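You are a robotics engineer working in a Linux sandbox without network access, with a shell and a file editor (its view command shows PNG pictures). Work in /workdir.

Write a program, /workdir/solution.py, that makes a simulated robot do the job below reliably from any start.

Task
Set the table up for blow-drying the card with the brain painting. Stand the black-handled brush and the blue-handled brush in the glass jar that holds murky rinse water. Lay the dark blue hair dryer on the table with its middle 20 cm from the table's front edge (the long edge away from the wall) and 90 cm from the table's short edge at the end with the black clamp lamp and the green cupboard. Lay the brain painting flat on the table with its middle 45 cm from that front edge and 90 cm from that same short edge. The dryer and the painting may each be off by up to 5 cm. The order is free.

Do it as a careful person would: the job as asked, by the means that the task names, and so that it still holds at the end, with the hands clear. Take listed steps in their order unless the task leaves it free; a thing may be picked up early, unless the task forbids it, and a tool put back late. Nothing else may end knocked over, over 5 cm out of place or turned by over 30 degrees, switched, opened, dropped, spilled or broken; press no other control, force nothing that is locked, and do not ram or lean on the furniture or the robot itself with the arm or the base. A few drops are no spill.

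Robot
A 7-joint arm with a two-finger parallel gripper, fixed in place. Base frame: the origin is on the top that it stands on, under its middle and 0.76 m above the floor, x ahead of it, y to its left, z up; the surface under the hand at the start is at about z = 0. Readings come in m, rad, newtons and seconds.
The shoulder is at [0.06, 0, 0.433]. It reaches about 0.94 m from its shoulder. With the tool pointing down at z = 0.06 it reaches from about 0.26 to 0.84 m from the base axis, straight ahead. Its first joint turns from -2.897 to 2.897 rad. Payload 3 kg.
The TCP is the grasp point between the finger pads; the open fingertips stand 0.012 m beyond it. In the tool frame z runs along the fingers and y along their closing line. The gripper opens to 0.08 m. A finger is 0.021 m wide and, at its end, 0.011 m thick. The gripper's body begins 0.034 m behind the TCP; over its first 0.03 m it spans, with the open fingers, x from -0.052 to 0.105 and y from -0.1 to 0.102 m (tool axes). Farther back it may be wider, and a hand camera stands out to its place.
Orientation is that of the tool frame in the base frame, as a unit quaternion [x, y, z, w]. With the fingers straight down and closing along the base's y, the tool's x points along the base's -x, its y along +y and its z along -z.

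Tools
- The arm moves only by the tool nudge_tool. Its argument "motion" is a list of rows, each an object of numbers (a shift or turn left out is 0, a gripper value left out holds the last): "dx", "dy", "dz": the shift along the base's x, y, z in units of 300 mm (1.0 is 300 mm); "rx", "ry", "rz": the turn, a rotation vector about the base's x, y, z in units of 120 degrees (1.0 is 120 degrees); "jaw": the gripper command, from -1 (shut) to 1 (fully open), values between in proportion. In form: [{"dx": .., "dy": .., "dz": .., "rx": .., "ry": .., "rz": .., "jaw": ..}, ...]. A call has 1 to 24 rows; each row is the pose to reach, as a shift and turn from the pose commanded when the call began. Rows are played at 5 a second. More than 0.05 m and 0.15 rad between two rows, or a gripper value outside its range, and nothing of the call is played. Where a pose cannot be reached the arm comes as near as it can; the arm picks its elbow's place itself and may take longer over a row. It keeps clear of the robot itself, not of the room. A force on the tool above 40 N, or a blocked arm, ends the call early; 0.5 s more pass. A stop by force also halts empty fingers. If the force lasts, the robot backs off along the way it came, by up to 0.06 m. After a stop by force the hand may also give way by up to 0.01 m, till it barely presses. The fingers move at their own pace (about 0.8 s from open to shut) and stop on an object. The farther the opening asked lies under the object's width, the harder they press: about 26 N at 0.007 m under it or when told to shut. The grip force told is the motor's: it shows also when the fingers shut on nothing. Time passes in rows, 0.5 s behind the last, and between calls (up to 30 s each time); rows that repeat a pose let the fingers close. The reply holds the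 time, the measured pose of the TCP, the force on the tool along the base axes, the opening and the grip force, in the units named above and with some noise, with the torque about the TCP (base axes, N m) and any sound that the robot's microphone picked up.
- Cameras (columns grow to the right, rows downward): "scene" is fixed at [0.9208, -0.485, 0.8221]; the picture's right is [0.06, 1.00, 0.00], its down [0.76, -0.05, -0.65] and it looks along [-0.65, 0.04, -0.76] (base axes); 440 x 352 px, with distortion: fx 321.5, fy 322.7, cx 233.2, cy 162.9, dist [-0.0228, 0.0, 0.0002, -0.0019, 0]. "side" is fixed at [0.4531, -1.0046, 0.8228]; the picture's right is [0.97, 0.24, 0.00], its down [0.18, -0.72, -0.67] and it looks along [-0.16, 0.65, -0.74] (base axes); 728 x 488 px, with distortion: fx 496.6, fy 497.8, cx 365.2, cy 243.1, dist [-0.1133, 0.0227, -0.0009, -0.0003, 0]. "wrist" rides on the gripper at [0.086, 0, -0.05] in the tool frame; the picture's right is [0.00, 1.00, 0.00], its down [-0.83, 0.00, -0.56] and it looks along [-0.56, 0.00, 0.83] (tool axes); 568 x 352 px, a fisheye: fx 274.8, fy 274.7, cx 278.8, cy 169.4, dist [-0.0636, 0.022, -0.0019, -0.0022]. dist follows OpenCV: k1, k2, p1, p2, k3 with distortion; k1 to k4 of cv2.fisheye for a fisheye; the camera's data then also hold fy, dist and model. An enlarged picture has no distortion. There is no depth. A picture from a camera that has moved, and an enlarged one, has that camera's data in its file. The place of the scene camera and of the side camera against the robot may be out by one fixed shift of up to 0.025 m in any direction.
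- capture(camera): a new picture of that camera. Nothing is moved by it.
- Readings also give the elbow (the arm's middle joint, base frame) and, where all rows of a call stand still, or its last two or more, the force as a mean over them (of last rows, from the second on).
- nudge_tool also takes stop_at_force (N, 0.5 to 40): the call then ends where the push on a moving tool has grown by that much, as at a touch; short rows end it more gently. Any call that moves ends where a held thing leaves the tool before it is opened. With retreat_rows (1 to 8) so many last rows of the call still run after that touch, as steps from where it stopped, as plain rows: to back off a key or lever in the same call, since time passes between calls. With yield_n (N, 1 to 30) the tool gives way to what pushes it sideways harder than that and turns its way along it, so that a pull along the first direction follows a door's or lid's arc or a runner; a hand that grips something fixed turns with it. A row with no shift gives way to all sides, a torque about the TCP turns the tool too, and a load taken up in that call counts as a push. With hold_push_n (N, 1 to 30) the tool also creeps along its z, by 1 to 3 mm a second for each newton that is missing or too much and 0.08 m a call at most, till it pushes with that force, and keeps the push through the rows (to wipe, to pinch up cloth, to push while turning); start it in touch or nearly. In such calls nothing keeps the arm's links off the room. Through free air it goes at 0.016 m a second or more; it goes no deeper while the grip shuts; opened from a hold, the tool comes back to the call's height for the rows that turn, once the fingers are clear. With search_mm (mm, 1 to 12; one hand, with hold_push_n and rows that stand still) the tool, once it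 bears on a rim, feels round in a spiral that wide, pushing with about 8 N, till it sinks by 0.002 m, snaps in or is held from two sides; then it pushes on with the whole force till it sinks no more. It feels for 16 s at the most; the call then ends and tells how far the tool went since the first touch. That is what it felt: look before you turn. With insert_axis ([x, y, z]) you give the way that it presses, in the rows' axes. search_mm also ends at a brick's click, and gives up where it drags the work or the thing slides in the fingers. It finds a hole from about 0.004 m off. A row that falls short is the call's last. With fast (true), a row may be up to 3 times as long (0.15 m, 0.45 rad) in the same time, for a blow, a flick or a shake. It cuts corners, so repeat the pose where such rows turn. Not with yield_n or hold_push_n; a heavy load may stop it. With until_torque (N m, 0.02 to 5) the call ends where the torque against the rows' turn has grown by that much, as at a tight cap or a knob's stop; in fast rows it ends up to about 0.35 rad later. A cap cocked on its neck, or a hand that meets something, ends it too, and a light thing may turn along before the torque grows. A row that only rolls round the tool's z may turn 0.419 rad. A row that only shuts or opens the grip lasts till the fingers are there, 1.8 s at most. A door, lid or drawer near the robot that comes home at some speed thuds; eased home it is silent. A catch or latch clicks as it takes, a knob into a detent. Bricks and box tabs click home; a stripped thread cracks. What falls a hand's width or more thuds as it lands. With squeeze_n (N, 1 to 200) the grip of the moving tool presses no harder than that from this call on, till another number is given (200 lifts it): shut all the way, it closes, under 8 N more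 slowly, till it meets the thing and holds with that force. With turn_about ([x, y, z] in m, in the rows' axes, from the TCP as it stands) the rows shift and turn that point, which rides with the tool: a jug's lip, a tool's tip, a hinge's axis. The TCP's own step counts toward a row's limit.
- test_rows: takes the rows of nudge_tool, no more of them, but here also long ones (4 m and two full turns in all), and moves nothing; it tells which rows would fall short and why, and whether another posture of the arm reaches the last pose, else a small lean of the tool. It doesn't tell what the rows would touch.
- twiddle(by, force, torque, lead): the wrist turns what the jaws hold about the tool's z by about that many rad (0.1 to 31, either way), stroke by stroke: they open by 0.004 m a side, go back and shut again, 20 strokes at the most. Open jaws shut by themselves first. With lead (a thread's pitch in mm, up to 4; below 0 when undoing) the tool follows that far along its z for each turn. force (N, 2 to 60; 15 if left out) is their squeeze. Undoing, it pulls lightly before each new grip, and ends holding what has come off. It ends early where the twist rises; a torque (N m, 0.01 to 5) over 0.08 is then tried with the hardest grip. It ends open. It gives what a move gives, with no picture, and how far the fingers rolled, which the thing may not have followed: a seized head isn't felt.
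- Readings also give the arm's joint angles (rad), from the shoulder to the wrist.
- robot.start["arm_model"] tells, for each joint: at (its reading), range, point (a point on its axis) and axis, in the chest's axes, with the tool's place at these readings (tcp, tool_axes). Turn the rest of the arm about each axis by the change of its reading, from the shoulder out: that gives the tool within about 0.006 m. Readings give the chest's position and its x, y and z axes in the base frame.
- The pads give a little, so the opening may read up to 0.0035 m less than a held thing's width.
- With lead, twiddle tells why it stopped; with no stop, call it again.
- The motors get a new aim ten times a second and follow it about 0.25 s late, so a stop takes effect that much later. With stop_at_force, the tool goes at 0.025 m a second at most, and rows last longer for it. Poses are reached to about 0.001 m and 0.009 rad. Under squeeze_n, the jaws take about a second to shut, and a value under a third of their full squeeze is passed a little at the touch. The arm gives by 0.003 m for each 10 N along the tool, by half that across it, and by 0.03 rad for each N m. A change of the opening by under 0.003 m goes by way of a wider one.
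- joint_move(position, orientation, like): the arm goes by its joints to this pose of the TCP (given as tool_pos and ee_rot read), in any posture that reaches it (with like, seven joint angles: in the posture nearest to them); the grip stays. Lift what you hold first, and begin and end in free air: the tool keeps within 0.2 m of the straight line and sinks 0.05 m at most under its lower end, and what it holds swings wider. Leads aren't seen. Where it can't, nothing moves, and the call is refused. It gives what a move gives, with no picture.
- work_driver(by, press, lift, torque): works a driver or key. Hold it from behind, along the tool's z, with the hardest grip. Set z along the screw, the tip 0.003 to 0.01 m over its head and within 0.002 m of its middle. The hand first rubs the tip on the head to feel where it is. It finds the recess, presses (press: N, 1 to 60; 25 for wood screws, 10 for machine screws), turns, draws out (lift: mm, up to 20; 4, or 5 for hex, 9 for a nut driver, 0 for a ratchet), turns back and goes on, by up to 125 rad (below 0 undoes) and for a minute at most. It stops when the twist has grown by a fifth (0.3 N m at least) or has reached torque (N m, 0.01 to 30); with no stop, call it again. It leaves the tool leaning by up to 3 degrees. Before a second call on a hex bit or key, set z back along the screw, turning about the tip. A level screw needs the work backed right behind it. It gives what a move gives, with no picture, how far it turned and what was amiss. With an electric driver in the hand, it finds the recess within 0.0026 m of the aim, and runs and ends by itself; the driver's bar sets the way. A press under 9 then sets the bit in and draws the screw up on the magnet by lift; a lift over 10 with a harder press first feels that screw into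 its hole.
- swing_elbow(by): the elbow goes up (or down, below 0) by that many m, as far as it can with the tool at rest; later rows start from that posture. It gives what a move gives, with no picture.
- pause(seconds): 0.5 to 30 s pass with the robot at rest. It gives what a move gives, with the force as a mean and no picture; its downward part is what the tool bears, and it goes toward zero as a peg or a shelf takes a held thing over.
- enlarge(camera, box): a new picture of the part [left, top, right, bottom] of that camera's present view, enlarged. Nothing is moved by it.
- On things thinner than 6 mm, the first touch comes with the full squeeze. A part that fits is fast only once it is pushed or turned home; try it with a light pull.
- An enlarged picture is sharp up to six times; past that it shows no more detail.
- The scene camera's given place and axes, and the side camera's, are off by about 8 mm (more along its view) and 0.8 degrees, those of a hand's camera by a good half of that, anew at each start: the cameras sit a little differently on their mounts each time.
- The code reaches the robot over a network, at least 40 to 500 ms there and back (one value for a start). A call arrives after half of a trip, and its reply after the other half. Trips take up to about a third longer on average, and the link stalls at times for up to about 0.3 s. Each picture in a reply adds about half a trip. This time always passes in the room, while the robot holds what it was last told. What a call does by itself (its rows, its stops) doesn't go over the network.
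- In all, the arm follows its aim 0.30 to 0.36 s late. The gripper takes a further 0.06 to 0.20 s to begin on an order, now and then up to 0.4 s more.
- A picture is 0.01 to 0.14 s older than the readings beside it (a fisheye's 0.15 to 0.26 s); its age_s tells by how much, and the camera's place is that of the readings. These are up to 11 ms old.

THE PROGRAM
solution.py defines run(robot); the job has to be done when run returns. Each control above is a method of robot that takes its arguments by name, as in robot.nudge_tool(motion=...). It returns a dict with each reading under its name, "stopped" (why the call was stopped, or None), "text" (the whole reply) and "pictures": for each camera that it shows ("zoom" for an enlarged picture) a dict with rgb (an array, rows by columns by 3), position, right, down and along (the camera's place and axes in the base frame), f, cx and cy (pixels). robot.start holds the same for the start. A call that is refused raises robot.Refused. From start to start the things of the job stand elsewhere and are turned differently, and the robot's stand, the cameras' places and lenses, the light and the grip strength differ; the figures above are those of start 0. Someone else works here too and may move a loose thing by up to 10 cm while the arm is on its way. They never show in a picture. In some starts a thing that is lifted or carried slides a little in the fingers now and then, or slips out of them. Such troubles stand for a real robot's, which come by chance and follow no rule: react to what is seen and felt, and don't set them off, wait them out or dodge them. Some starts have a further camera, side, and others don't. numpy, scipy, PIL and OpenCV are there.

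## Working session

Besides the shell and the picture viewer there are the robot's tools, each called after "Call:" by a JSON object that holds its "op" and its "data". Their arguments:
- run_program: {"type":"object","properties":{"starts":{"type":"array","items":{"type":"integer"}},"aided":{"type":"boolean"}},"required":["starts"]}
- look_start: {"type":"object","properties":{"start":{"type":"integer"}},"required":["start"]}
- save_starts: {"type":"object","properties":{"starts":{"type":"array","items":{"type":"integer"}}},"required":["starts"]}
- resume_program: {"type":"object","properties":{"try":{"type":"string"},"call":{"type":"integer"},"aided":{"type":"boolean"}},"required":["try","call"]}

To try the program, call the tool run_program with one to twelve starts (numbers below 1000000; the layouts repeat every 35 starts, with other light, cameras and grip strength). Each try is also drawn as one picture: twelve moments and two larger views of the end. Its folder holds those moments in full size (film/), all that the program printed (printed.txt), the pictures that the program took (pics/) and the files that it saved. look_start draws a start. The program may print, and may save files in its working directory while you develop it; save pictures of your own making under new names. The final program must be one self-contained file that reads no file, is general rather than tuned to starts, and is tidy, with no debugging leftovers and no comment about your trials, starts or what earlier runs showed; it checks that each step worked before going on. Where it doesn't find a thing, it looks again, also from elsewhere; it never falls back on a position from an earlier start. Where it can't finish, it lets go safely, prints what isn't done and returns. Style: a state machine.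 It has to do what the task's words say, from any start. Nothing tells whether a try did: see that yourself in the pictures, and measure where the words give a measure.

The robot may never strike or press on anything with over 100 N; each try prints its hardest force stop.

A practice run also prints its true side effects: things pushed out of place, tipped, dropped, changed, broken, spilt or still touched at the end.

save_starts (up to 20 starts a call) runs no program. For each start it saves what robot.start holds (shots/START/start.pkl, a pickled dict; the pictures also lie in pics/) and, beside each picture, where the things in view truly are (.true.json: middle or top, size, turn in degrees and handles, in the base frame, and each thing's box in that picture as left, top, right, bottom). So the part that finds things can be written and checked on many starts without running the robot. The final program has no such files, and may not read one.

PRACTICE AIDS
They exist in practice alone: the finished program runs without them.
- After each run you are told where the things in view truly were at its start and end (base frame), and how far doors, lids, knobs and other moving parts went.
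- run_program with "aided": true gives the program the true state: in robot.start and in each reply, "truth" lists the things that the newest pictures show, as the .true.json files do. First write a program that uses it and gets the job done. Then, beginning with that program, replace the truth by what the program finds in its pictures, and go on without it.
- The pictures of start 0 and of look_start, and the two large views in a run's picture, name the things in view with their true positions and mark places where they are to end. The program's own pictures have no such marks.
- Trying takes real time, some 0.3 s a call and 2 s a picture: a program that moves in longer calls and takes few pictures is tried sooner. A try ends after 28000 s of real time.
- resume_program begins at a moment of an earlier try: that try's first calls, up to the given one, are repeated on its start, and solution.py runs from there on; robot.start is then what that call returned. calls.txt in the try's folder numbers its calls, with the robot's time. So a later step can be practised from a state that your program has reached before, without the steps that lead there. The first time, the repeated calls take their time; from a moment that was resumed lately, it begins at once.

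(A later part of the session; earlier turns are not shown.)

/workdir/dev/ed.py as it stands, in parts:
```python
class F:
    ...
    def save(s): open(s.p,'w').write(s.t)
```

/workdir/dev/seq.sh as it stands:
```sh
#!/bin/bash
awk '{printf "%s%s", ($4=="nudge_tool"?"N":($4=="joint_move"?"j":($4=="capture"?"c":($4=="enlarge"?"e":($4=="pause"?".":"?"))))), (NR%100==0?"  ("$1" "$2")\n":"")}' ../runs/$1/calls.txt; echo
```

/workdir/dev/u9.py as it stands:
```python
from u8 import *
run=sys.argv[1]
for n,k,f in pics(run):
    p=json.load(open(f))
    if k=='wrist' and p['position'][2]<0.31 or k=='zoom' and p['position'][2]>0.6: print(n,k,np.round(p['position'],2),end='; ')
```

View /workdir/tmp/a.png

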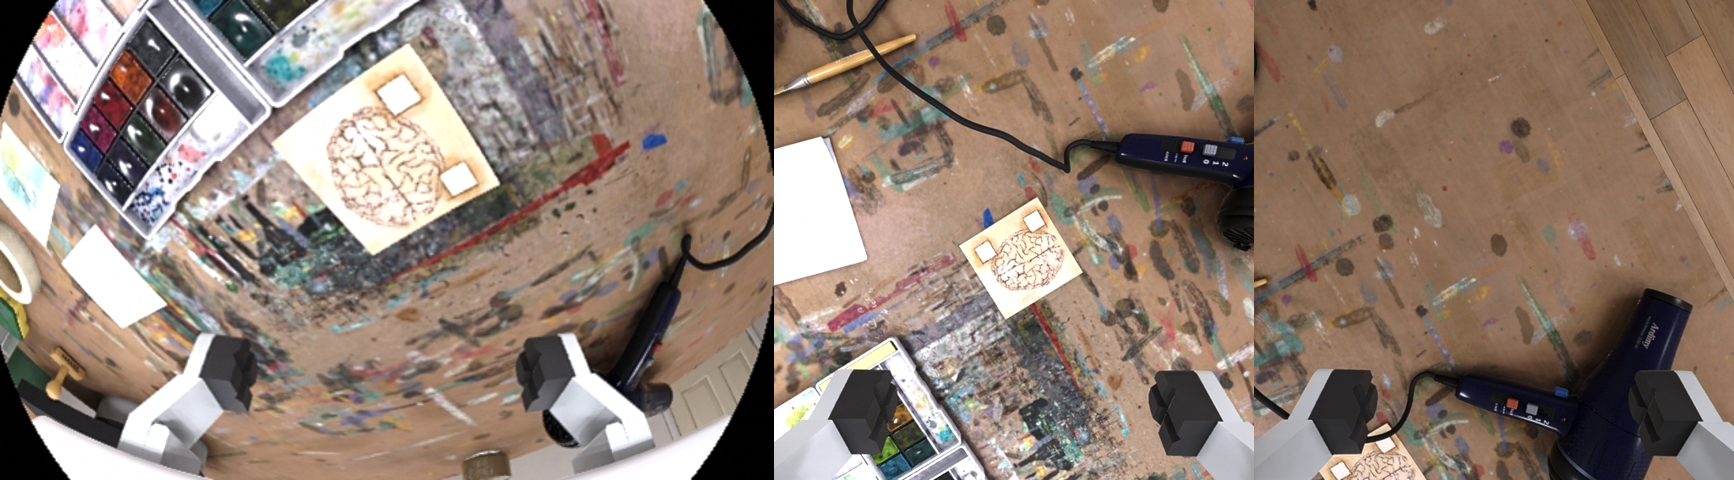

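Call:
{"op": "run_program", "data": {"starts": [560,561,562,563,564,565,566,567,568,569,570,571]}}

```text
start 560: the program ran to its end; ended at 507 s after 312 calls; force stops 0; side effects: none; picture: runs/074_start560/film.png
truly, at the start (base frame, m): flat brush middle [0.368, -0.551, 0.004], turned -45.0 degrees; rinse water jar middle [0.14, -0.452, 0.053], turned -116.0 degrees; round brush middle [0.256, -0.674, 0.004], turned 161.0 degrees; hair dryer middle [0.492, -0.438, 0.046], turned 66.0 degrees; work table front strip top [0.265, -0.654, 0.0], turned -45.0 degrees; brain painting middle [0.553, -0.32, 0.001]; black lamp head middle [0.442, -0.039, 0.422], turned to -0.0 degrees (shut -25.0, open 40.0); dryer filter lid middle [0.472, -0.306, 0.047], turned to -0.0 degrees (shut 0.0, open 110.0); cool shot button middle [0.493, -0.404, 0.031], slid to -0.0 (shut 0.0, open 0.004); dryer heat switch middle [0.546, -0.397, 0.041], slid to 0.016 (shut 0.0, open 0.016); violet paint pan middle [0.534, -0.144, 0.008], turned -43.0 degrees; indigo paint pan middle [0.516, -0.128, 0.008], turned -43.0 degrees; sap green paint pan middle [0.552, -0.161, 0.008], turned -43.0 degrees; burnt sienna paint pan middle [0.57, -0.178, 0.008], turned -43.0 degrees; speckled paint box middle [0.561, -0.165, 0.009], turned -43.0 degrees; lamp black paint pan middle [0.588, -0.195, 0.008], turned -43.0 degrees
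truly, at the end (base frame, m): flat brush middle [0.154, -0.462, 0.087], turned 162.0 degrees; rinse water jar middle [0.14, -0.452, 0.053], turned -116.0 degrees; round brush middle [0.162, -0.456, 0.085], turned 165.0 degrees; hair dryer middle [0.41, -0.662, 0.046], turned 71.0 degrees; work table front strip top [0.265, -0.654, 0.0], turned -45.0 degrees; brain painting middle [0.569, -0.495, 0.001]; paint-stained table middle top [0.439, -0.368, 0.0], turned -45.0 degrees; dryer filter lid middle [0.38, -0.533, 0.047], turned to -0.0 degrees (shut 0.0, open 110.0); cool shot button middle [0.409, -0.628, 0.031], slid to -0.0 (shut 0.0, open 0.004); dryer speed switch middle [0.44, -0.615, 0.045], slid to -0.0 (shut 0.0, open 0.016); dryer heat switch middle [0.461, -0.618, 0.041], slid to 0.016 (shut 0.0, open 0.016)
truly, parts that move: black lamp head turns from -25 (shut) to 40 (open) degrees: -0 at the start, -0 to -0 on the way, -0 at the end; dryer filter lid turns from 0 (shut) to 110 (open) degrees: -0 at the start, -0 to -0 on the way, -0 at the end; cool shot button slides from 0 (shut) to 4 (open) mm: -0 at the start, -0 to -0 on the way, -0 at the end; dryer heat switch slides from 0 (shut) to 16 (open) mm: 16 at the start, 16 to 16 on the way, 16 at the end; dryer speed switch slides from 0 (shut) to 16 (open) mm: -0 at the start, -0 to -0 on the way, -0 at the end; white lamp head turns from -25 (shut) to 40 (open) degrees: -0 at the start, -0 to -0 on the way, -0 at the end
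Done.

start 561: the program ran to its end; ended at 633 s after 341 calls; force stops 1, the hardest at 40 N; side effects: none; picture: runs/074_start561/film.png
truly, at the start (base frame, m): flat brush middle [0.261, -0.404, 0.004], turned -92.0 degrees; rinse water jar middle [0.016, -0.469, 0.053], turned -43.0 degrees; round brush middle [0.198, -0.628, 0.004], turned -36.0 degrees; hair dryer middle [0.521, -0.44, 0.046], turned 133.0 degrees; work table front strip top [0.265, -0.654, 0.0], turned -45.0 degrees; brain painting middle [0.553, -0.32, 0.001]; paint-stained table middle top [0.439, -0.368, 0.0], turned -45.0 degrees
truly, at the end (base frame, m): flat brush middle [0.031, -0.458, 0.087], turned -114.0 degrees; rinse water jar middle [0.016, -0.469, 0.053], turned -43.0 degrees; round brush middle [0.026, -0.451, 0.083], turned -116.0 degrees; hair dryer middle [0.399, -0.672, 0.046], turned 51.0 degrees; work table front strip top [0.265, -0.654, 0.0], turned -45.0 degrees; brain painting middle [0.569, -0.492, 0.001]; paint-stained table middle top [0.439, -0.368, 0.0], turned -45.0 degrees
truly, parts that move: dryer filter lid turns from 0 (shut) to 110 (open) degrees: -0 at the start, -0 to -0 on the way, -0 at the end; dryer speed switch slides from 0 (shut) to 16 (open) mm: -0 at the start, -0 to -0 on the way, -0 at the end; cool shot button slides from 0 (shut) to 4 (open) mm: -0 at the start, -0 to -0 on the way, -0 at the end; dryer heat switch slides from 0 (shut) to 16 (open) mm: 16 at the start, 16 to 16 on the way, 16 at the end; black lamp head turns from -25 (shut) to 40 (open) degrees: -0 at the start, -0 to -0 on the way, -0 at the end
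GRASP_BRUSH: a motion ended early (stopped in row 9: the held thing left the tool; the commanded pose is now the measured one)
Done.

start 562: the program ran to its end; ended at 597 s after 353 calls; force stops 0; side effects: none; picture: runs/074_start562/film.png
truly, at the start (base frame, m): flat brush middle [0.41, 0.227, 0.004], turned 45.0 degrees; rinse water jar middle [0.285, -0.196, 0.053], turned 21.0 degrees; round brush middle [0.709, 0.219, 0.004], turned -135.0 degrees; hair dryer middle [0.281, 0.302, 0.046], turned 48.0 degrees; work table front strip top [0.513, 0.124, 0.0], turned 45.0 degrees; brain painting middle [0.178, 0.412, 0.001]; paint-stained table middle top [0.226, 0.297, 0.0], turned 45.0 degrees
truly, at the end (base frame, m): flat brush middle [0.28, -0.179, 0.087], turned -49.0 degrees; rinse water jar middle [0.285, -0.196, 0.053], turned 21.0 degrees; round brush middle [0.278, -0.189, 0.076], turned -51.0 degrees; hair dryer middle [0.535, 0.248, 0.046], turned 97.0 degrees; work table front strip top [0.513, 0.124, 0.0], turned 45.0 degrees; brain painting middle [0.351, 0.426, 0.001]; paint-stained table middle top [0.226, 0.297, 0.0], turned 45.0 degrees
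truly, parts that move: dryer filter lid turns from 0 (shut) to 110 (open) degrees: -0 at the start, -0 to -0 on the way, -0 at the end; dryer speed switch slides from 0 (shut) to 16 (open) mm: -0 at the start, -0 to -0 on the way, -0 at the end; dryer heat switch slides from 0 (shut) to 16 (open) mm: 16 at the start, 16 to 16 on the way, 16 at the end; cool shot button slides from 0 (shut) to 4 (open) mm: -0 at the start, -0 to -0 on the way, -0 at the end; white lamp head turns from -25 (shut) to 40 (open) degrees: -0 at the start, -0 to -0 on the way, -0 at the end; black lamp head turns from -25 (shut) to 40 (open) degrees: -0 at the start, -0 to -0 on the way, -0 at the end
FETCH_BRUSH: the hand has stopped short of its aim
Done.

start 563: the program ran to its end; ended at 635 s after 402 calls; force stops 0; side effects: none; picture: runs/074_start563/film.png
truly, at the start (base frame, m): flat brush middle [0.343, -0.337, 0.004], turned 119.0 degrees; rinse water jar middle [0.027, -0.511, 0.053], turned -161.0 degrees; round brush middle [0.248, -0.673, 0.004], turned 106.0 degrees; hair dryer middle [0.553, -0.605, 0.046], turned -130.0 degrees; work table front strip top [0.265, -0.654, 0.0], turned -45.0 degrees; brain painting middle [0.553, -0.32, 0.001]; paint-stained table middle top [0.439, -0.368, 0.0], turned -45.0 degrees; black lamp head middle [0.442, -0.039, 0.422], turned to -0.0 degrees (shut -25.0, open 40.0); sap green paint pan middle [0.552, -0.161, 0.008], turned -43.0 degrees; burnt sienna paint pan middle [0.57, -0.178, 0.008], turned -43.0 degrees; violet paint pan middle [0.534, -0.144, 0.008], turned -43.0 degrees; lamp black paint pan middle [0.588, -0.195, 0.008], turned -43.0 degrees; speckled paint box middle [0.561,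 -0.165, 0.009], turned -43.0 degrees; indigo paint pan middle [0.516, -0.128, 0.008], turned -43.0 degrees; crimson paint pan middle [0.576, -0.135, 0.008], turned -43.0 degrees; orange paint pan middle [0.594, -0.152, 0.008], turned -43.0 degrees
truly, at the end (base frame, m): flat brush middle [0.037, -0.523, 0.086], turned 132.0 degrees; rinse water jar middle [0.027, -0.511, 0.053], turned -161.0 degrees; round brush middle [0.041, -0.513, 0.077], turned 126.0 degrees; hair dryer middle [0.389, -0.676, 0.047], turned -52.0 degrees; work table front strip top [0.265, -0.654, 0.0], turned -45.0 degrees; brain painting middle [0.566, -0.5, 0.001]; paint-stained table middle top [0.439, -0.368, 0.0], turned -45.0 degrees
truly, parts that move: black lamp head turns from -25 (shut) to 40 (open) degrees: -0 at the start, -0 to -0 on the way, -0 at the end; white lamp head turns from -25 (shut) to 40 (open) degrees: -0 at the start, -0 to -0 on the way, -0 at the end; dryer heat switch slides from 0 (shut) to 16 (open) mm: 16 at the start, 16 to 16 on the way, 16 at the end; dryer speed switch slides from 0 (shut) to 16 (open) mm: -0 at the start, -0 to -0 on the way, -0 at the end; cool shot button slides from 0 (shut) to 4 (open) mm: -0 at the start, -0 to -0 on the way, -0 at the end; dryer filter lid turns from 0 (shut) to 110 (open) degrees: -0 at the start, -0 to -0 on the way, -0 at the end
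FETCH_BRUSH: the hand has stopped short of its aim
Done.

start 564: the program ran to its end; ended at 422 s after 268 calls; force stops 0; side effects: none; picture: runs/074_start564/film.png
truly, at the start (base frame, m): flat brush middle [0.368, -0.551, 0.004], turned -45.0 degrees; rinse water jar middle [0.087, -0.317, 0.053], turned 88.0 degrees; round brush middle [0.224, -0.604, 0.004], turned 0.0 degrees; hair dryer middle [0.571, -0.502, 0.046], turned -176.0 degrees; work table front strip top [0.265, -0.654, 0.0], turned -45.0 degrees; brain painting middle [0.553, -0.32, 0.001]; paint-stained table middle top [0.439, -0.368, 0.0], turned -45.0 degrees; black lamp head middle [0.442, -0.039, 0.422], turned to -0.0 degrees (shut -25.0, open 40.0); sap green paint pan middle [0.552, -0.161, 0.008], turned -43.0 degrees; burnt sienna paint pan middle [0.57, -0.178, 0.008], turned -43.0 degrees; violet paint pan middle [0.534, -0.144, 0.008], turned -43.0 degrees; lamp black paint pan middle [0.588, -0.195, 0.008], turned -43.0 degrees; speckled paint box middle [0.561, -0.165, 0.009], turned -43.0 degrees; indigo paint pan middle [0.516, -0.128, 0.008], turned -43.0 degrees; crimson paint pan middle [0.576, -0.135, 0.008], turned -43.0 degrees; orange paint pan middle [0.594, -0.152, 0.008], turned -43.0 degrees
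truly, at the end (base frame, m): flat brush middle [0.071, -0.324, 0.087], turned 2.0 degrees; rinse water jar middle [0.087, -0.317, 0.053], turned 88.0 degrees; round brush middle [0.065, -0.315, 0.085], turned -2.0 degrees; hair dryer middle [0.394, -0.675, 0.047], turned 52.0 degrees; work table front strip top [0.265, -0.654, 0.0], turned -45.0 degrees; brain painting middle [0.565, -0.498, 0.001]; paint-stained table middle top [0.439, -0.368, 0.0], turned -45.0 degrees
truly, parts that move: black lamp head turns from -25 (shut) to 40 (open) degrees: -0 at the start, -0 to -0 on the way, -0 at the end; dryer heat switch slides from 0 (shut) to 16 (open) mm: 16 at the start, 16 to 16 on the way, 16 at the end; dryer speed switch slides from 0 (shut) to 16 (open) mm: -0 at the start, -0 to -0 on the way, -0 at the end; dryer filter lid turns from 0 (shut) to 110 (open) degrees: -0 at the start, -0 to -0 on the way, -0 at the end; cool shot button slides from 0 (shut) to 4 (open) mm: -0 at the start, -0 to -0 on the way, -0 at the end; white lamp head turns from -25 (shut) to 40 (open) degrees: -0 at the start, -0 to -0 on the way, -0 at the end
Done.

start 565: the program ran to its end; ended at 812 s after 444 calls; force stops 0; side effects: none; picture: runs/074_start565/film.png
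truly, at the start (base frame, m): flat brush middle [0.308, -0.404, 0.004], turned 180.0 degrees; rinse water jar middle [-0.001, -0.356, 0.053], turned -135.0 degrees; round brush middle [0.446, -0.72, 0.004], turned 95.0 degrees; hair dryer middle [0.578, -0.512, 0.047], turned 176.0 degrees; work table front strip top [0.265, -0.654, 0.0], turned -45.0 degrees; brain painting middle [0.553, -0.32, 0.001]; paint-stained table middle top [0.439, -0.368, 0.0], turned -45.0 degrees; black lamp head middle [0.442, -0.039, 0.422], turned to -0.0 degrees (shut -25.0, open 40.0); blank card middle [0.392, -0.074, 0.0]; indigo paint pan middle [0.516, -0.128, 0.008], turned -43.0 degrees; violet paint pan middle [0.534, -0.144, 0.008], turned -43.0 degrees; sap green paint pan middle [0.552, -0.161, 0.008], turned -43.0 degrees; speckled paint box middle [0.561, -0.165, 0.009], turned -43.0 degrees; burnt sienna paint pan middle [0.57, -0.178, 0.008], turned -43.0 degrees; cobalt blue paint pan middle [0.54, -0.102, 0.008], turned -43.0 degrees; lamp black paint pan middle [0.588, -0.195, 0.008], turned -43.0 degrees
truly, at the end (base frame, m): flat brush middle [0.016, -0.357, 0.086], turned 168.0 degrees; rinse water jar middle [-0.001, -0.356, 0.053], turned -135.0 degrees; round brush middle [0.008, -0.365, 0.077], turned 175.0 degrees; hair dryer middle [0.396, -0.676, 0.046], turned 52.0 degrees; work table front strip top [0.265, -0.654, 0.0], turned -45.0 degrees; brain painting middle [0.567, -0.498, 0.001]; paint-stained table middle top [0.439, -0.368, 0.0], turned -45.0 degrees
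truly, parts that move: black lamp head turns from -25 (shut) to 40 (open) degrees: -0 at the start, -0 to -0 on the way, -0 at the end; dryer heat switch slides from 0 (shut) to 16 (open) mm: 16 at the start, 16 to 16 on the way, 16 at the end; dryer speed switch slides from 0 (shut) to 16 (open) mm: -0 at the start, -0 to -0 on the way, -0 at the end; dryer filter lid turns from 0 (shut) to 110 (open) degrees: -0 at the start, -0 to -0 on the way, -0 at the end; cool shot button slides from 0 (shut) to 4 (open) mm: -0 at the start, -0 to -0 on the way, -0 at the end; white lamp head turns from -25 (shut) to 40 (open) degrees: -0 at the start, -0 to -0 on the way, -0 at the end
Done.

start 566: the program ran to its end; ended at 523 s after 330 calls; force stops 0; side effects: none; picture: runs/074_start566/film.png
truly, at the start (base frame, m): flat brush middle [0.368, -0.551, 0.004], turned -45.0 degrees; rinse water jar middle [0.158, -0.564, 0.053], turned -156.0 degrees; round brush middle [0.263, -0.725, 0.004], turned -140.0 degrees; hair dryer middle [0.589, -0.516, 0.046], turned 47.0 degrees; work table front strip top [0.265, -0.654, 0.0], turned -45.0 degrees; brain painting middle [0.553, -0.32, 0.001]; paint-stained table middle top [0.439, -0.368, 0.0], turned -45.0 degrees
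truly, at the end (base frame, m): flat brush middle [0.145, -0.573, 0.086], turned 46.0 degrees; rinse water jar middle [0.158, -0.564, 0.053], turned -156.0 degrees; round brush middle [0.171, -0.58, 0.084], turned 134.0 degrees; hair dryer middle [0.396, -0.679, 0.046], turned 22.0 degrees; work table front strip top [0.265, -0.654, 0.0], turned -45.0 degrees; brain painting middle [0.568, -0.49, 0.001]; paint-stained table middle top [0.439, -0.368, 0.0], turned -45.0 degrees; cool shot button middle [0.42, -0.655, 0.031], slid to -0.0 (shut 0.0, open 0.004); dryer filter lid middle [0.474, -0.571, 0.047], turned to -0.0 degrees (shut 0.0, open 110.0); dryer speed switch middle [0.451, -0.671, 0.045], slid to -0.0 (shut 0.0, open 0.016)
truly, parts that move: cool shot button slides from 0 (shut) to 4 (open) mm: -0 at the start, -0 to -0 on the way, -0 at the end; dryer filter lid turns from 0 (shut) to 110 (open) degrees: -0 at the start, -0 to -0 on the way, -0 at the end; dryer speed switch slides from 0 (shut) to 16 (open) mm: -0 at the start, -0 to -0 on the way, -0 at the end; black lamp head turns from -25 (shut) to 40 (open) degrees: -0 at the start, -0 to -0 on the way, -0 at the end; dryer heat switch slides from 0 (shut) to 16 (open) mm: 16 at the start, 16 to 16 on the way, 16 at the end; white lamp head turns from -25 (shut) to 40 (open) degrees: -0 at the start, -0 to -0 on the way, -0 at the end
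GRASP_BRUSH: the fingers have not closed on the blue-handled brush
Done.

start 567: the program ran to its end; ended at 497 s after 258 calls; force stops 0; side effects: none; picture: runs/074_start567/film.png
truly, at the start (base frame, m): flat brush middle [0.299, -0.382, 0.004], turned -179.0 degrees; rinse water jar middle [0.011, -0.429, 0.053], turned -6.0 degrees; round brush middle [0.245, -0.624, 0.004], turned 79.0 degrees; hair dryer middle [0.561, -0.725, 0.046], turned 49.0 degrees; work table front strip top [0.265, -0.654, 0.0], turned -45.0 degrees; brain painting middle [0.553, -0.32, 0.001]; paint-stained table middle top [0.439, -0.368, 0.0], turned -45.0 degrees
truly, at the end (base frame, m): flat brush middle [0.022, -0.416, 0.087], turned -154.0 degrees; rinse water jar middle [0.011, -0.429, 0.053], turned -6.0 degrees; round brush middle [0.028, -0.421, 0.082], turned -154.0 degrees; hair dryer middle [0.398, -0.678, 0.046], turned 53.0 degrees; work table front strip top [0.265, -0.654, 0.0], turned -45.0 degrees; brain painting middle [0.571, -0.496, 0.001]; paint-stained table middle top [0.439, -0.368, 0.0], turned -45.0 degrees
truly, parts that move: dryer filter lid turns from 0 (shut) to 110 (open) degrees: -0 at the start, -0 to -0 on the way, -0 at the end; cool shot button slides from 0 (shut) to 4 (open) mm: -0 at the start, -0 to -0 on the way, -0 at the end; dryer speed switch slides from 0 (shut) to 16 (open) mm: -0 at the start, -0 to -0 on the way, -0 at the end; dryer heat switch slides from 0 (shut) to 16 (open) mm: 16 at the start, 16 to 16 on the way, 16 at the end; black lamp head turns from -25 (shut) to 40 (open) degrees: -0 at the start, -0 to -0 on the way, -0 at the end
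Done.

start 568: the program ran to its end; ended at 398 s after 256 calls; force stops 0; side effects: none; picture: runs/074_start568/film.png
truly, at the start (base frame, m): flat brush middle [0.396, -0.338, 0.004], turned -1.0 degrees; rinse water jar middle [-0.01, -0.477, 0.053], turned -101.0 degrees; round brush middle [0.371, -0.704, 0.004], turned -32.0 degrees; hair dryer middle [0.493, -0.567, 0.046], turned 34.0 degrees; work table front strip top [0.265, -0.654, 0.0], turned -45.0 degrees; brain painting middle [0.553, -0.32, 0.001]; paint-stained table middle top [0.439, -0.368, 0.0], turned -45.0 degrees; black lamp head middle [0.442, -0.039, 0.422], turned to -0.0 degrees (shut -25.0, open 40.0); white lamp head middle [0.846, -0.311, 0.442], turned to -0.0 degrees (shut -25.0, open 40.0); bottle cap middle [0.781, -0.067, 0.099], turned -44.0 degrees; bottle cap middle [0.728, -0.014, 0.099], turned -30.0 degrees; bottle cap middle [0.675, 0.039, 0.099], turned -30.0 degrees; red oxide paint bottle middle [0.781, -0.067, 0.052], turned -44.0 degrees; black paint bottle middle [0.728, -0.014, 0.052], turned -30.0 degrees; grey paint pan middle [0.612, -0.168, 0.008], turned -43.0 degrees; turquoise paint pan middle [0.648, -0.202, 0.008], turned -43.0 degrees
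truly, at the end (base frame, m): flat brush middle [-0.034, -0.469, 0.096], turned 7.0 degrees; rinse water jar middle [-0.01, -0.477, 0.053], turned -101.0 degrees; round brush middle [-0.032, -0.479, 0.084], turned 3.0 degrees; hair dryer middle [0.39, -0.682, 0.046], turned 23.0 degrees; work table front strip top [0.265, -0.654, 0.0], turned -45.0 degrees; brain painting middle [0.569, -0.498, 0.001]; paint-stained table middle top [0.439, -0.368, 0.0], turned -45.0 degrees
truly, parts that move: black lamp head turns from -25 (shut) to 40 (open) degrees: -0 at the start, -0 to -0 on the way, -0 at the end; white lamp head turns from -25 (shut) to 40 (open) degrees: -0 at the start, -0 to -0 on the way, -0 at the end; dryer speed switch slides from 0 (shut) to 16 (open) mm: -0 at the start, -0 to -0 on the way, -0 at the end; dryer heat switch slides from 0 (shut) to 16 (open) mm: 16 at the start, 16 to 16 on the way, 16 at the end; dryer filter lid turns from 0 (shut) to 110 (open) degrees: -0 at the start, -0 to -0 on the way, -0 at the end; cool shot button slides from 0 (shut) to 4 (open) mm: -0 at the start, -0 to -0 on the way, -0 at the end
Done.

start 569: the program ran to its end; ended at 436 s after 267 calls; force stops 0; side effects: none; picture: runs/074_start569/film.png
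truly, at the start (base frame, m): flat brush middle [0.259, -0.392, 0.004], turned 110.0 degrees; rinse water jar middle [0.098, -0.53, 0.053], turned -71.0 degrees; round brush middle [0.269, -0.573, 0.004], turned -48.0 degrees; hair dryer middle [0.588, -0.481, 0.051], turned 100.0 degrees; work table front strip top [0.265, -0.654, 0.0], turned -45.0 degrees; brain painting middle [0.552, -0.318, 0.001]; paint-stained table middle top [0.438, -0.368, 0.0], turned -45.0 degrees; black lamp head middle [0.442, -0.039, 0.422], turned to -0.0 degrees (shut -25.0, open 40.0); dryer filter lid middle [0.498, -0.383, 0.047], turned to -0.0 degrees (shut 0.0, open 110.0); indigo paint pan middle [0.516, -0.128, 0.008], turned -43.0 degrees; violet paint pan middle [0.534, -0.145, 0.008], turned -43.0 degrees; sap green paint pan middle [0.552, -0.161, 0.008], turned -43.0 degrees; burnt sienna paint pan middle [0.57, -0.178, 0.008], turned -43.0 degrees; speckled paint box middle [0.561, -0.165, 0.009], turned -43.0 degrees; lamp black paint pan middle [0.588, -0.195, 0.008], turned -43.0 degrees; cobalt blue paint pan middle [0.54, -0.102, 0.008], turned -43.0 degrees
truly, at the end (base frame, m): flat brush middle [0.114, -0.522, 0.086], turned -141.0 degrees; rinse water jar middle [0.098, -0.53, 0.053], turned -71.0 degrees; round brush middle [0.11, -0.516, 0.082], turned -133.0 degrees; hair dryer middle [0.395, -0.677, 0.052], turned 51.0 degrees; work table front strip top [0.265, -0.654, 0.0], turned -45.0 degrees; brain painting middle [0.568, -0.494, 0.001]; paint-stained table middle top [0.438, -0.368, 0.0], turned -45.0 degrees; dryer filter lid middle [0.41, -0.544, 0.047], turned to -0.0 degrees (shut 0.0, open 110.0); cool shot button middle [0.406,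 -0.645, 0.035], slid to -0.0 (shut 0.0, open 0.004); dryer speed switch middle [0.439, -0.642, 0.052], slid to -0.0 (shut 0.0, open 0.016); dryer heat switch middle [0.458, -0.652, 0.049], slid to 0.016 (shut 0.0, open 0.016)
truly, parts that move: black lamp head turns from -25 (shut) to 40 (open) degrees: -0 at the start, -0 to -0 on the way, -0 at the end; dryer filter lid turns from 0 (shut) to 110 (open) degrees: -0 at the start, -0 to -0 on the way, -0 at the end; dryer speed switch slides from 0 (shut) to 16 (open) mm: -0 at the start, -0 to -0 on the way, -0 at the end; dryer heat switch slides from 0 (shut) to 16 (open) mm: 16 at the start, 16 to 16 on the way, 16 at the end; white lamp head turns from -25 (shut) to 40 (open) degrees: -0 at the start, -0 to -0 on the way, -0 at the end; cool shot button slides from 0 (shut) to 4 (open) mm: -0 at the start, -0 to -0 on the way, -0 at the end
Done.

start 570: the program ran to its end; ended at 443 s after 265 calls; force stops 0; side effects: none; picture: runs/074_start570/film.png
truly, at the start (base frame, m): flat brush middle [0.277, -0.344, 0.004], turned 75.0 degrees; rinse water jar middle [0.078, -0.346, 0.053], turned 103.0 degrees; round brush middle [0.168, -0.598, 0.004], turned -127.0 degrees; hair dryer middle [0.563, -0.458, 0.046], turned -131.0 degrees; work table front strip top [0.265, -0.654, 0.0], turned -45.0 degrees; brain painting middle [0.553, -0.32, 0.001]; paint-stained table middle top [0.438, -0.368, 0.0], turned -45.0 degrees; black lamp head middle [0.442, -0.039, 0.422], turned to -0.0 degrees (shut -25.0, open 40.0); white lamp head middle [0.846, -0.311, 0.442], turned to -0.0 degrees (shut -25.0, open 40.0); indigo paint pan middle [0.516, -0.128, 0.008], turned -43.0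 degrees; violet paint pan middle [0.534, -0.145, 0.008], turned -43.0 degrees; sap green paint pan middle [0.552, -0.161, 0.008], turned -43.0 degrees; burnt sienna paint pan middle [0.57, -0.178, 0.008], turned -43.0 degrees
truly, at the end (base frame, m): flat brush middle [0.09, -0.359, 0.087], turned 160.0 degrees; rinse water jar middle [0.078, -0.346, 0.053], turned 103.0 degrees; round brush middle [0.099, -0.354, 0.085], turned 156.0 degrees; hair dryer middle [0.394, -0.676, 0.046], turned 22.0 degrees; work table front strip top [0.265, -0.654, 0.0], turned -45.0 degrees; brain painting middle [0.566, -0.496, 0.001]; paint-stained table middle top [0.438, -0.368, 0.0], turned -45.0 degrees
truly, parts that move: black lamp head turns from -25 (shut) to 40 (open) degrees: -0 at the start, -0 to -0 on the way, -0 at the end; white lamp head turns from -25 (shut) to 40 (open) degrees: -0 at the start, -0 to -0 on the way, -0 at the end; dryer filter lid turns from 0 (shut) to 110 (open) degrees: -0 at the start, -0 to -0 on the way, -0 at the end; dryer heat switch slides from 0 (shut) to 16 (open) mm: 16 at the start, 16 to 16 on the way, 16 at the end; dryer speed switch slides from 0 (shut) to 16 (open) mm: -0 at the start, -0 to -0 on the way, -0 at the end; cool shot button slides from 0 (shut) to 4 (open) mm: -0 at the start, -0 to -0 on the way, -0 at the end
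Done.

start 571: the program ran to its end; ended at 605 s after 312 calls; force stops 0; side effects: none; picture: runs/074_start571/film.png
truly, at the start (base frame, m): flat brush middle [0.39, -0.564, 0.004], turned -28.0 degrees; rinse water jar middle [0.052, -0.39, 0.053], turned 49.0 degrees; round brush middle [0.128, -0.597, 0.004], turned 52.0 degrees; hair dryer middle [0.533, -0.433, 0.046], turned -124.0 degrees; work table front strip top [0.265, -0.654, 0.0], turned -45.0 degrees; brain painting middle [0.553, -0.32, 0.001]; paint-stained table middle top [0.439, -0.368, 0.0], turned -45.0 degrees
truly, at the end (base frame, m): flat brush middle [0.069, -0.398, 0.087], turned -174.0 degrees; rinse water jar middle [0.052, -0.39, 0.053], turned 49.0 degrees; round brush middle [0.07, -0.39, 0.081], turned -179.0 degrees; hair dryer middle [0.392, -0.678, 0.046], turned 7.0 degrees; work table front strip top [0.265, -0.654, 0.0], turned -45.0 degrees; brain painting middle [0.568, -0.491, 0.001]; paint-stained table middle top [0.439, -0.368, 0.0], turned -45.0 degrees
truly, parts that move: dryer heat switch slides from 0 (shut) to 16 (open) mm: 16 at the start, 16 to 16 on the way, 16 at the end; dryer speed switch slides from 0 (shut) to 16 (open) mm: -0 at the start, -0 to -0 on the way, -0 at the end; cool shot button slides from 0 (shut) to 4 (open) mm: -0 at the start, -0 to -0 on the way, -0 at the end; dryer filter lid turns from 0 (shut) to 110 (open) degrees: -0 at the start, -0 to -0 on the way, -0 at the end; black lamp head turns from -25 (shut) to 40 (open) degrees: -0 at the start, -0 to -0 on the way, -0 at the end; white lamp head turns from -25 (shut) to 40 (open) degrees: -0 at the start, -0 to -0 on the way, -0 at the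 end
Done.
```

```bash
cd /workdir/runs; python3 -c "
from PIL import Image
o=Image.new('RGB',(1280,1200))
for k,s in enumerate((568,569,561)):
    i=Image.open(f'074_start{s}/film.png').convert('RGB')
    o.paste(i.crop((0,600,1280,1000)),(0,400*k))
o.save('/workdir/tmp/a.png')"; cd ../dev; ./seq.sh 074_start561; python3 u9.py 074_start561 2>&1 | tail -20; cat ../runs/074_start561/printed.txt
```

```text
jj.cjj.cjj.cj.cj.cjj.cjj.cjj.cej.cejjjjjj.cejj.cejjj.cej.cejj.ejj.ejj.ej.cejjj.cNNNNNNjjjjN.eN.eNNNN  (100 180.1)
jj.ejj.ejj.ej.cNNNNNNNNNNjjj.cejj.cejjjj.cejj.cejj.cejj.cej.ejj.ejjj.ejj.cejjj.cNNNNNNjjjjN.eN.eNNNN  (200 372.7)
jj.ejj.ejj.ejj.cNNNNNNNNNNjj.cejj.cejjjjjj.cejj.cejjj.cejj.cej.ejj.ejj.ejjjj.cNNNNNNN.cjjjjjj.cejj.c  (300 563.7)
ejjjjjj.cejj.cejjjj.cejj.cejj.ejj.ejjjj.e
99 wrist [ 0.05 -0.52  0.18]; 115 zoom [ 0.82 -0.38  0.93]; 119 zoom [ 0.82 -0.38  0.93]; 141 wrist [ 0.26 -0.48  0.21]; 214 wrist [ 0.26 -0.46  0.21]; 228 zoom [ 0.82 -0.38  0.93]; 232 zoom [ 0.82 -0.38  0.93]; 253 wrist [ 0.47 -0.49  0.27]; 320 wrist [ 0.64 -0.32  0.2 ]; 330 wrist [ 0.65 -0.49  0.2 ]; GRASP_BRUSH: a motion ended early (stopped in row 9: the held thing left the tool; the commanded pose is now the measured one)
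Done.
```

View /workdir/tmp/a.png

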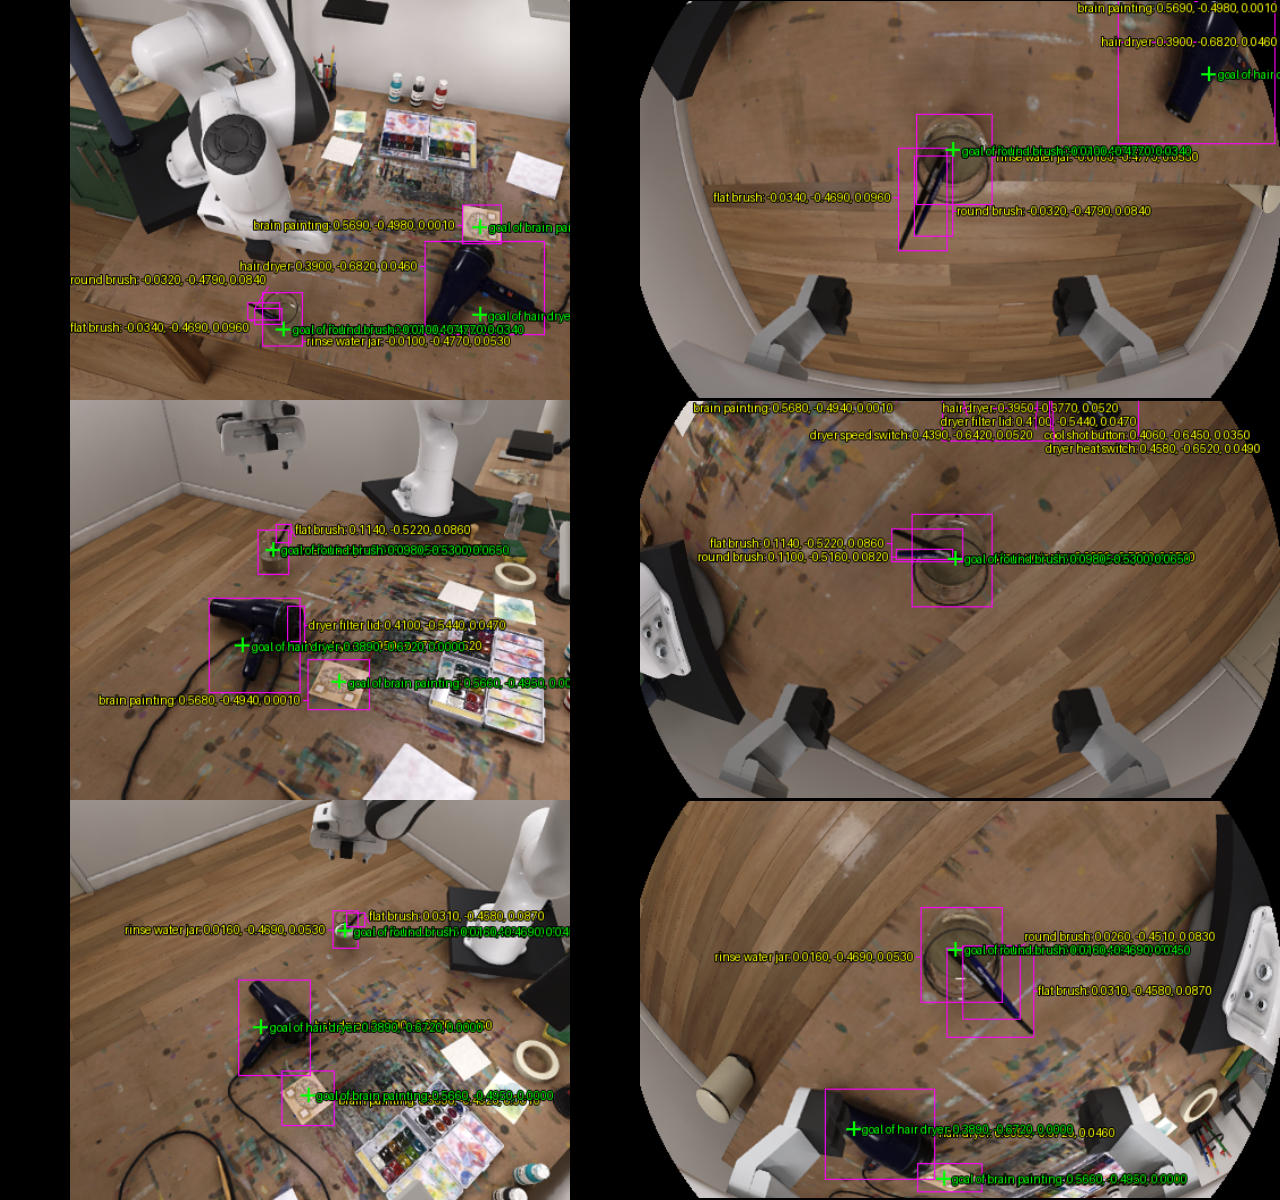

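```bash
cd /workdir/runs; for s in 561 564; do echo $s; awk '{d=$2-p; p=$2; if($4=="nudge_tool"){printf "%s:%.1f ", $1, d; n=1} else if(n){print ""; n=0}}' 074_start$s/calls.txt; done
```

```text
561
81:2.2 82:2.1 83:6.1 84:4.2 85:2.0 86:2.8 
91:2.2 
94:6.8 
97:2.4 98:2.8 99:1.8 100:2.2 
116:2.5 117:2.2 118:6.1 119:3.9 120:1.7 121:2.7 122:1.9 123:2.6 124:1.8 125:2.0 
181:2.5 182:2.2 183:6.1 184:3.7 185:1.8 186:2.8 
191:2.1 
194:7.0 
197:3.4 198:2.5 199:1.8 200:2.0 
217:2.0 218:7.8 219:2.0 220:2.4 221:2.1 222:3.3 223:3.3 224:3.3 225:1.8 226:2.6 
279:2.2 280:1.6 281:6.5 282:3.8 283:5.8 284:2.4 285:1.5 
564
1:4.5 2:3.0 
81:1.7 82:2.2 83:5.9 84:3.6 85:1.5 86:2.6 
91:2.0 
94:6.4 
97:2.1 98:2.6 99:1.5 100:1.8 
118:2.1 119:1.9 120:6.0 121:3.5 122:1.7 123:2.5 
128:2.0 
131:6.6 
134:2.7 135:2.5 136:1.6 137:1.9 
155:1.5 156:7.6 157:1.5 158:2.2 159:2.1 160:3.2 161:4.5 162:3.0 163:1.6 164:2.3 
215:1.8 216:1.4 217:6.2 218:3.8 219:5.5 220:1.4 221:2.1 222:1.4 
```

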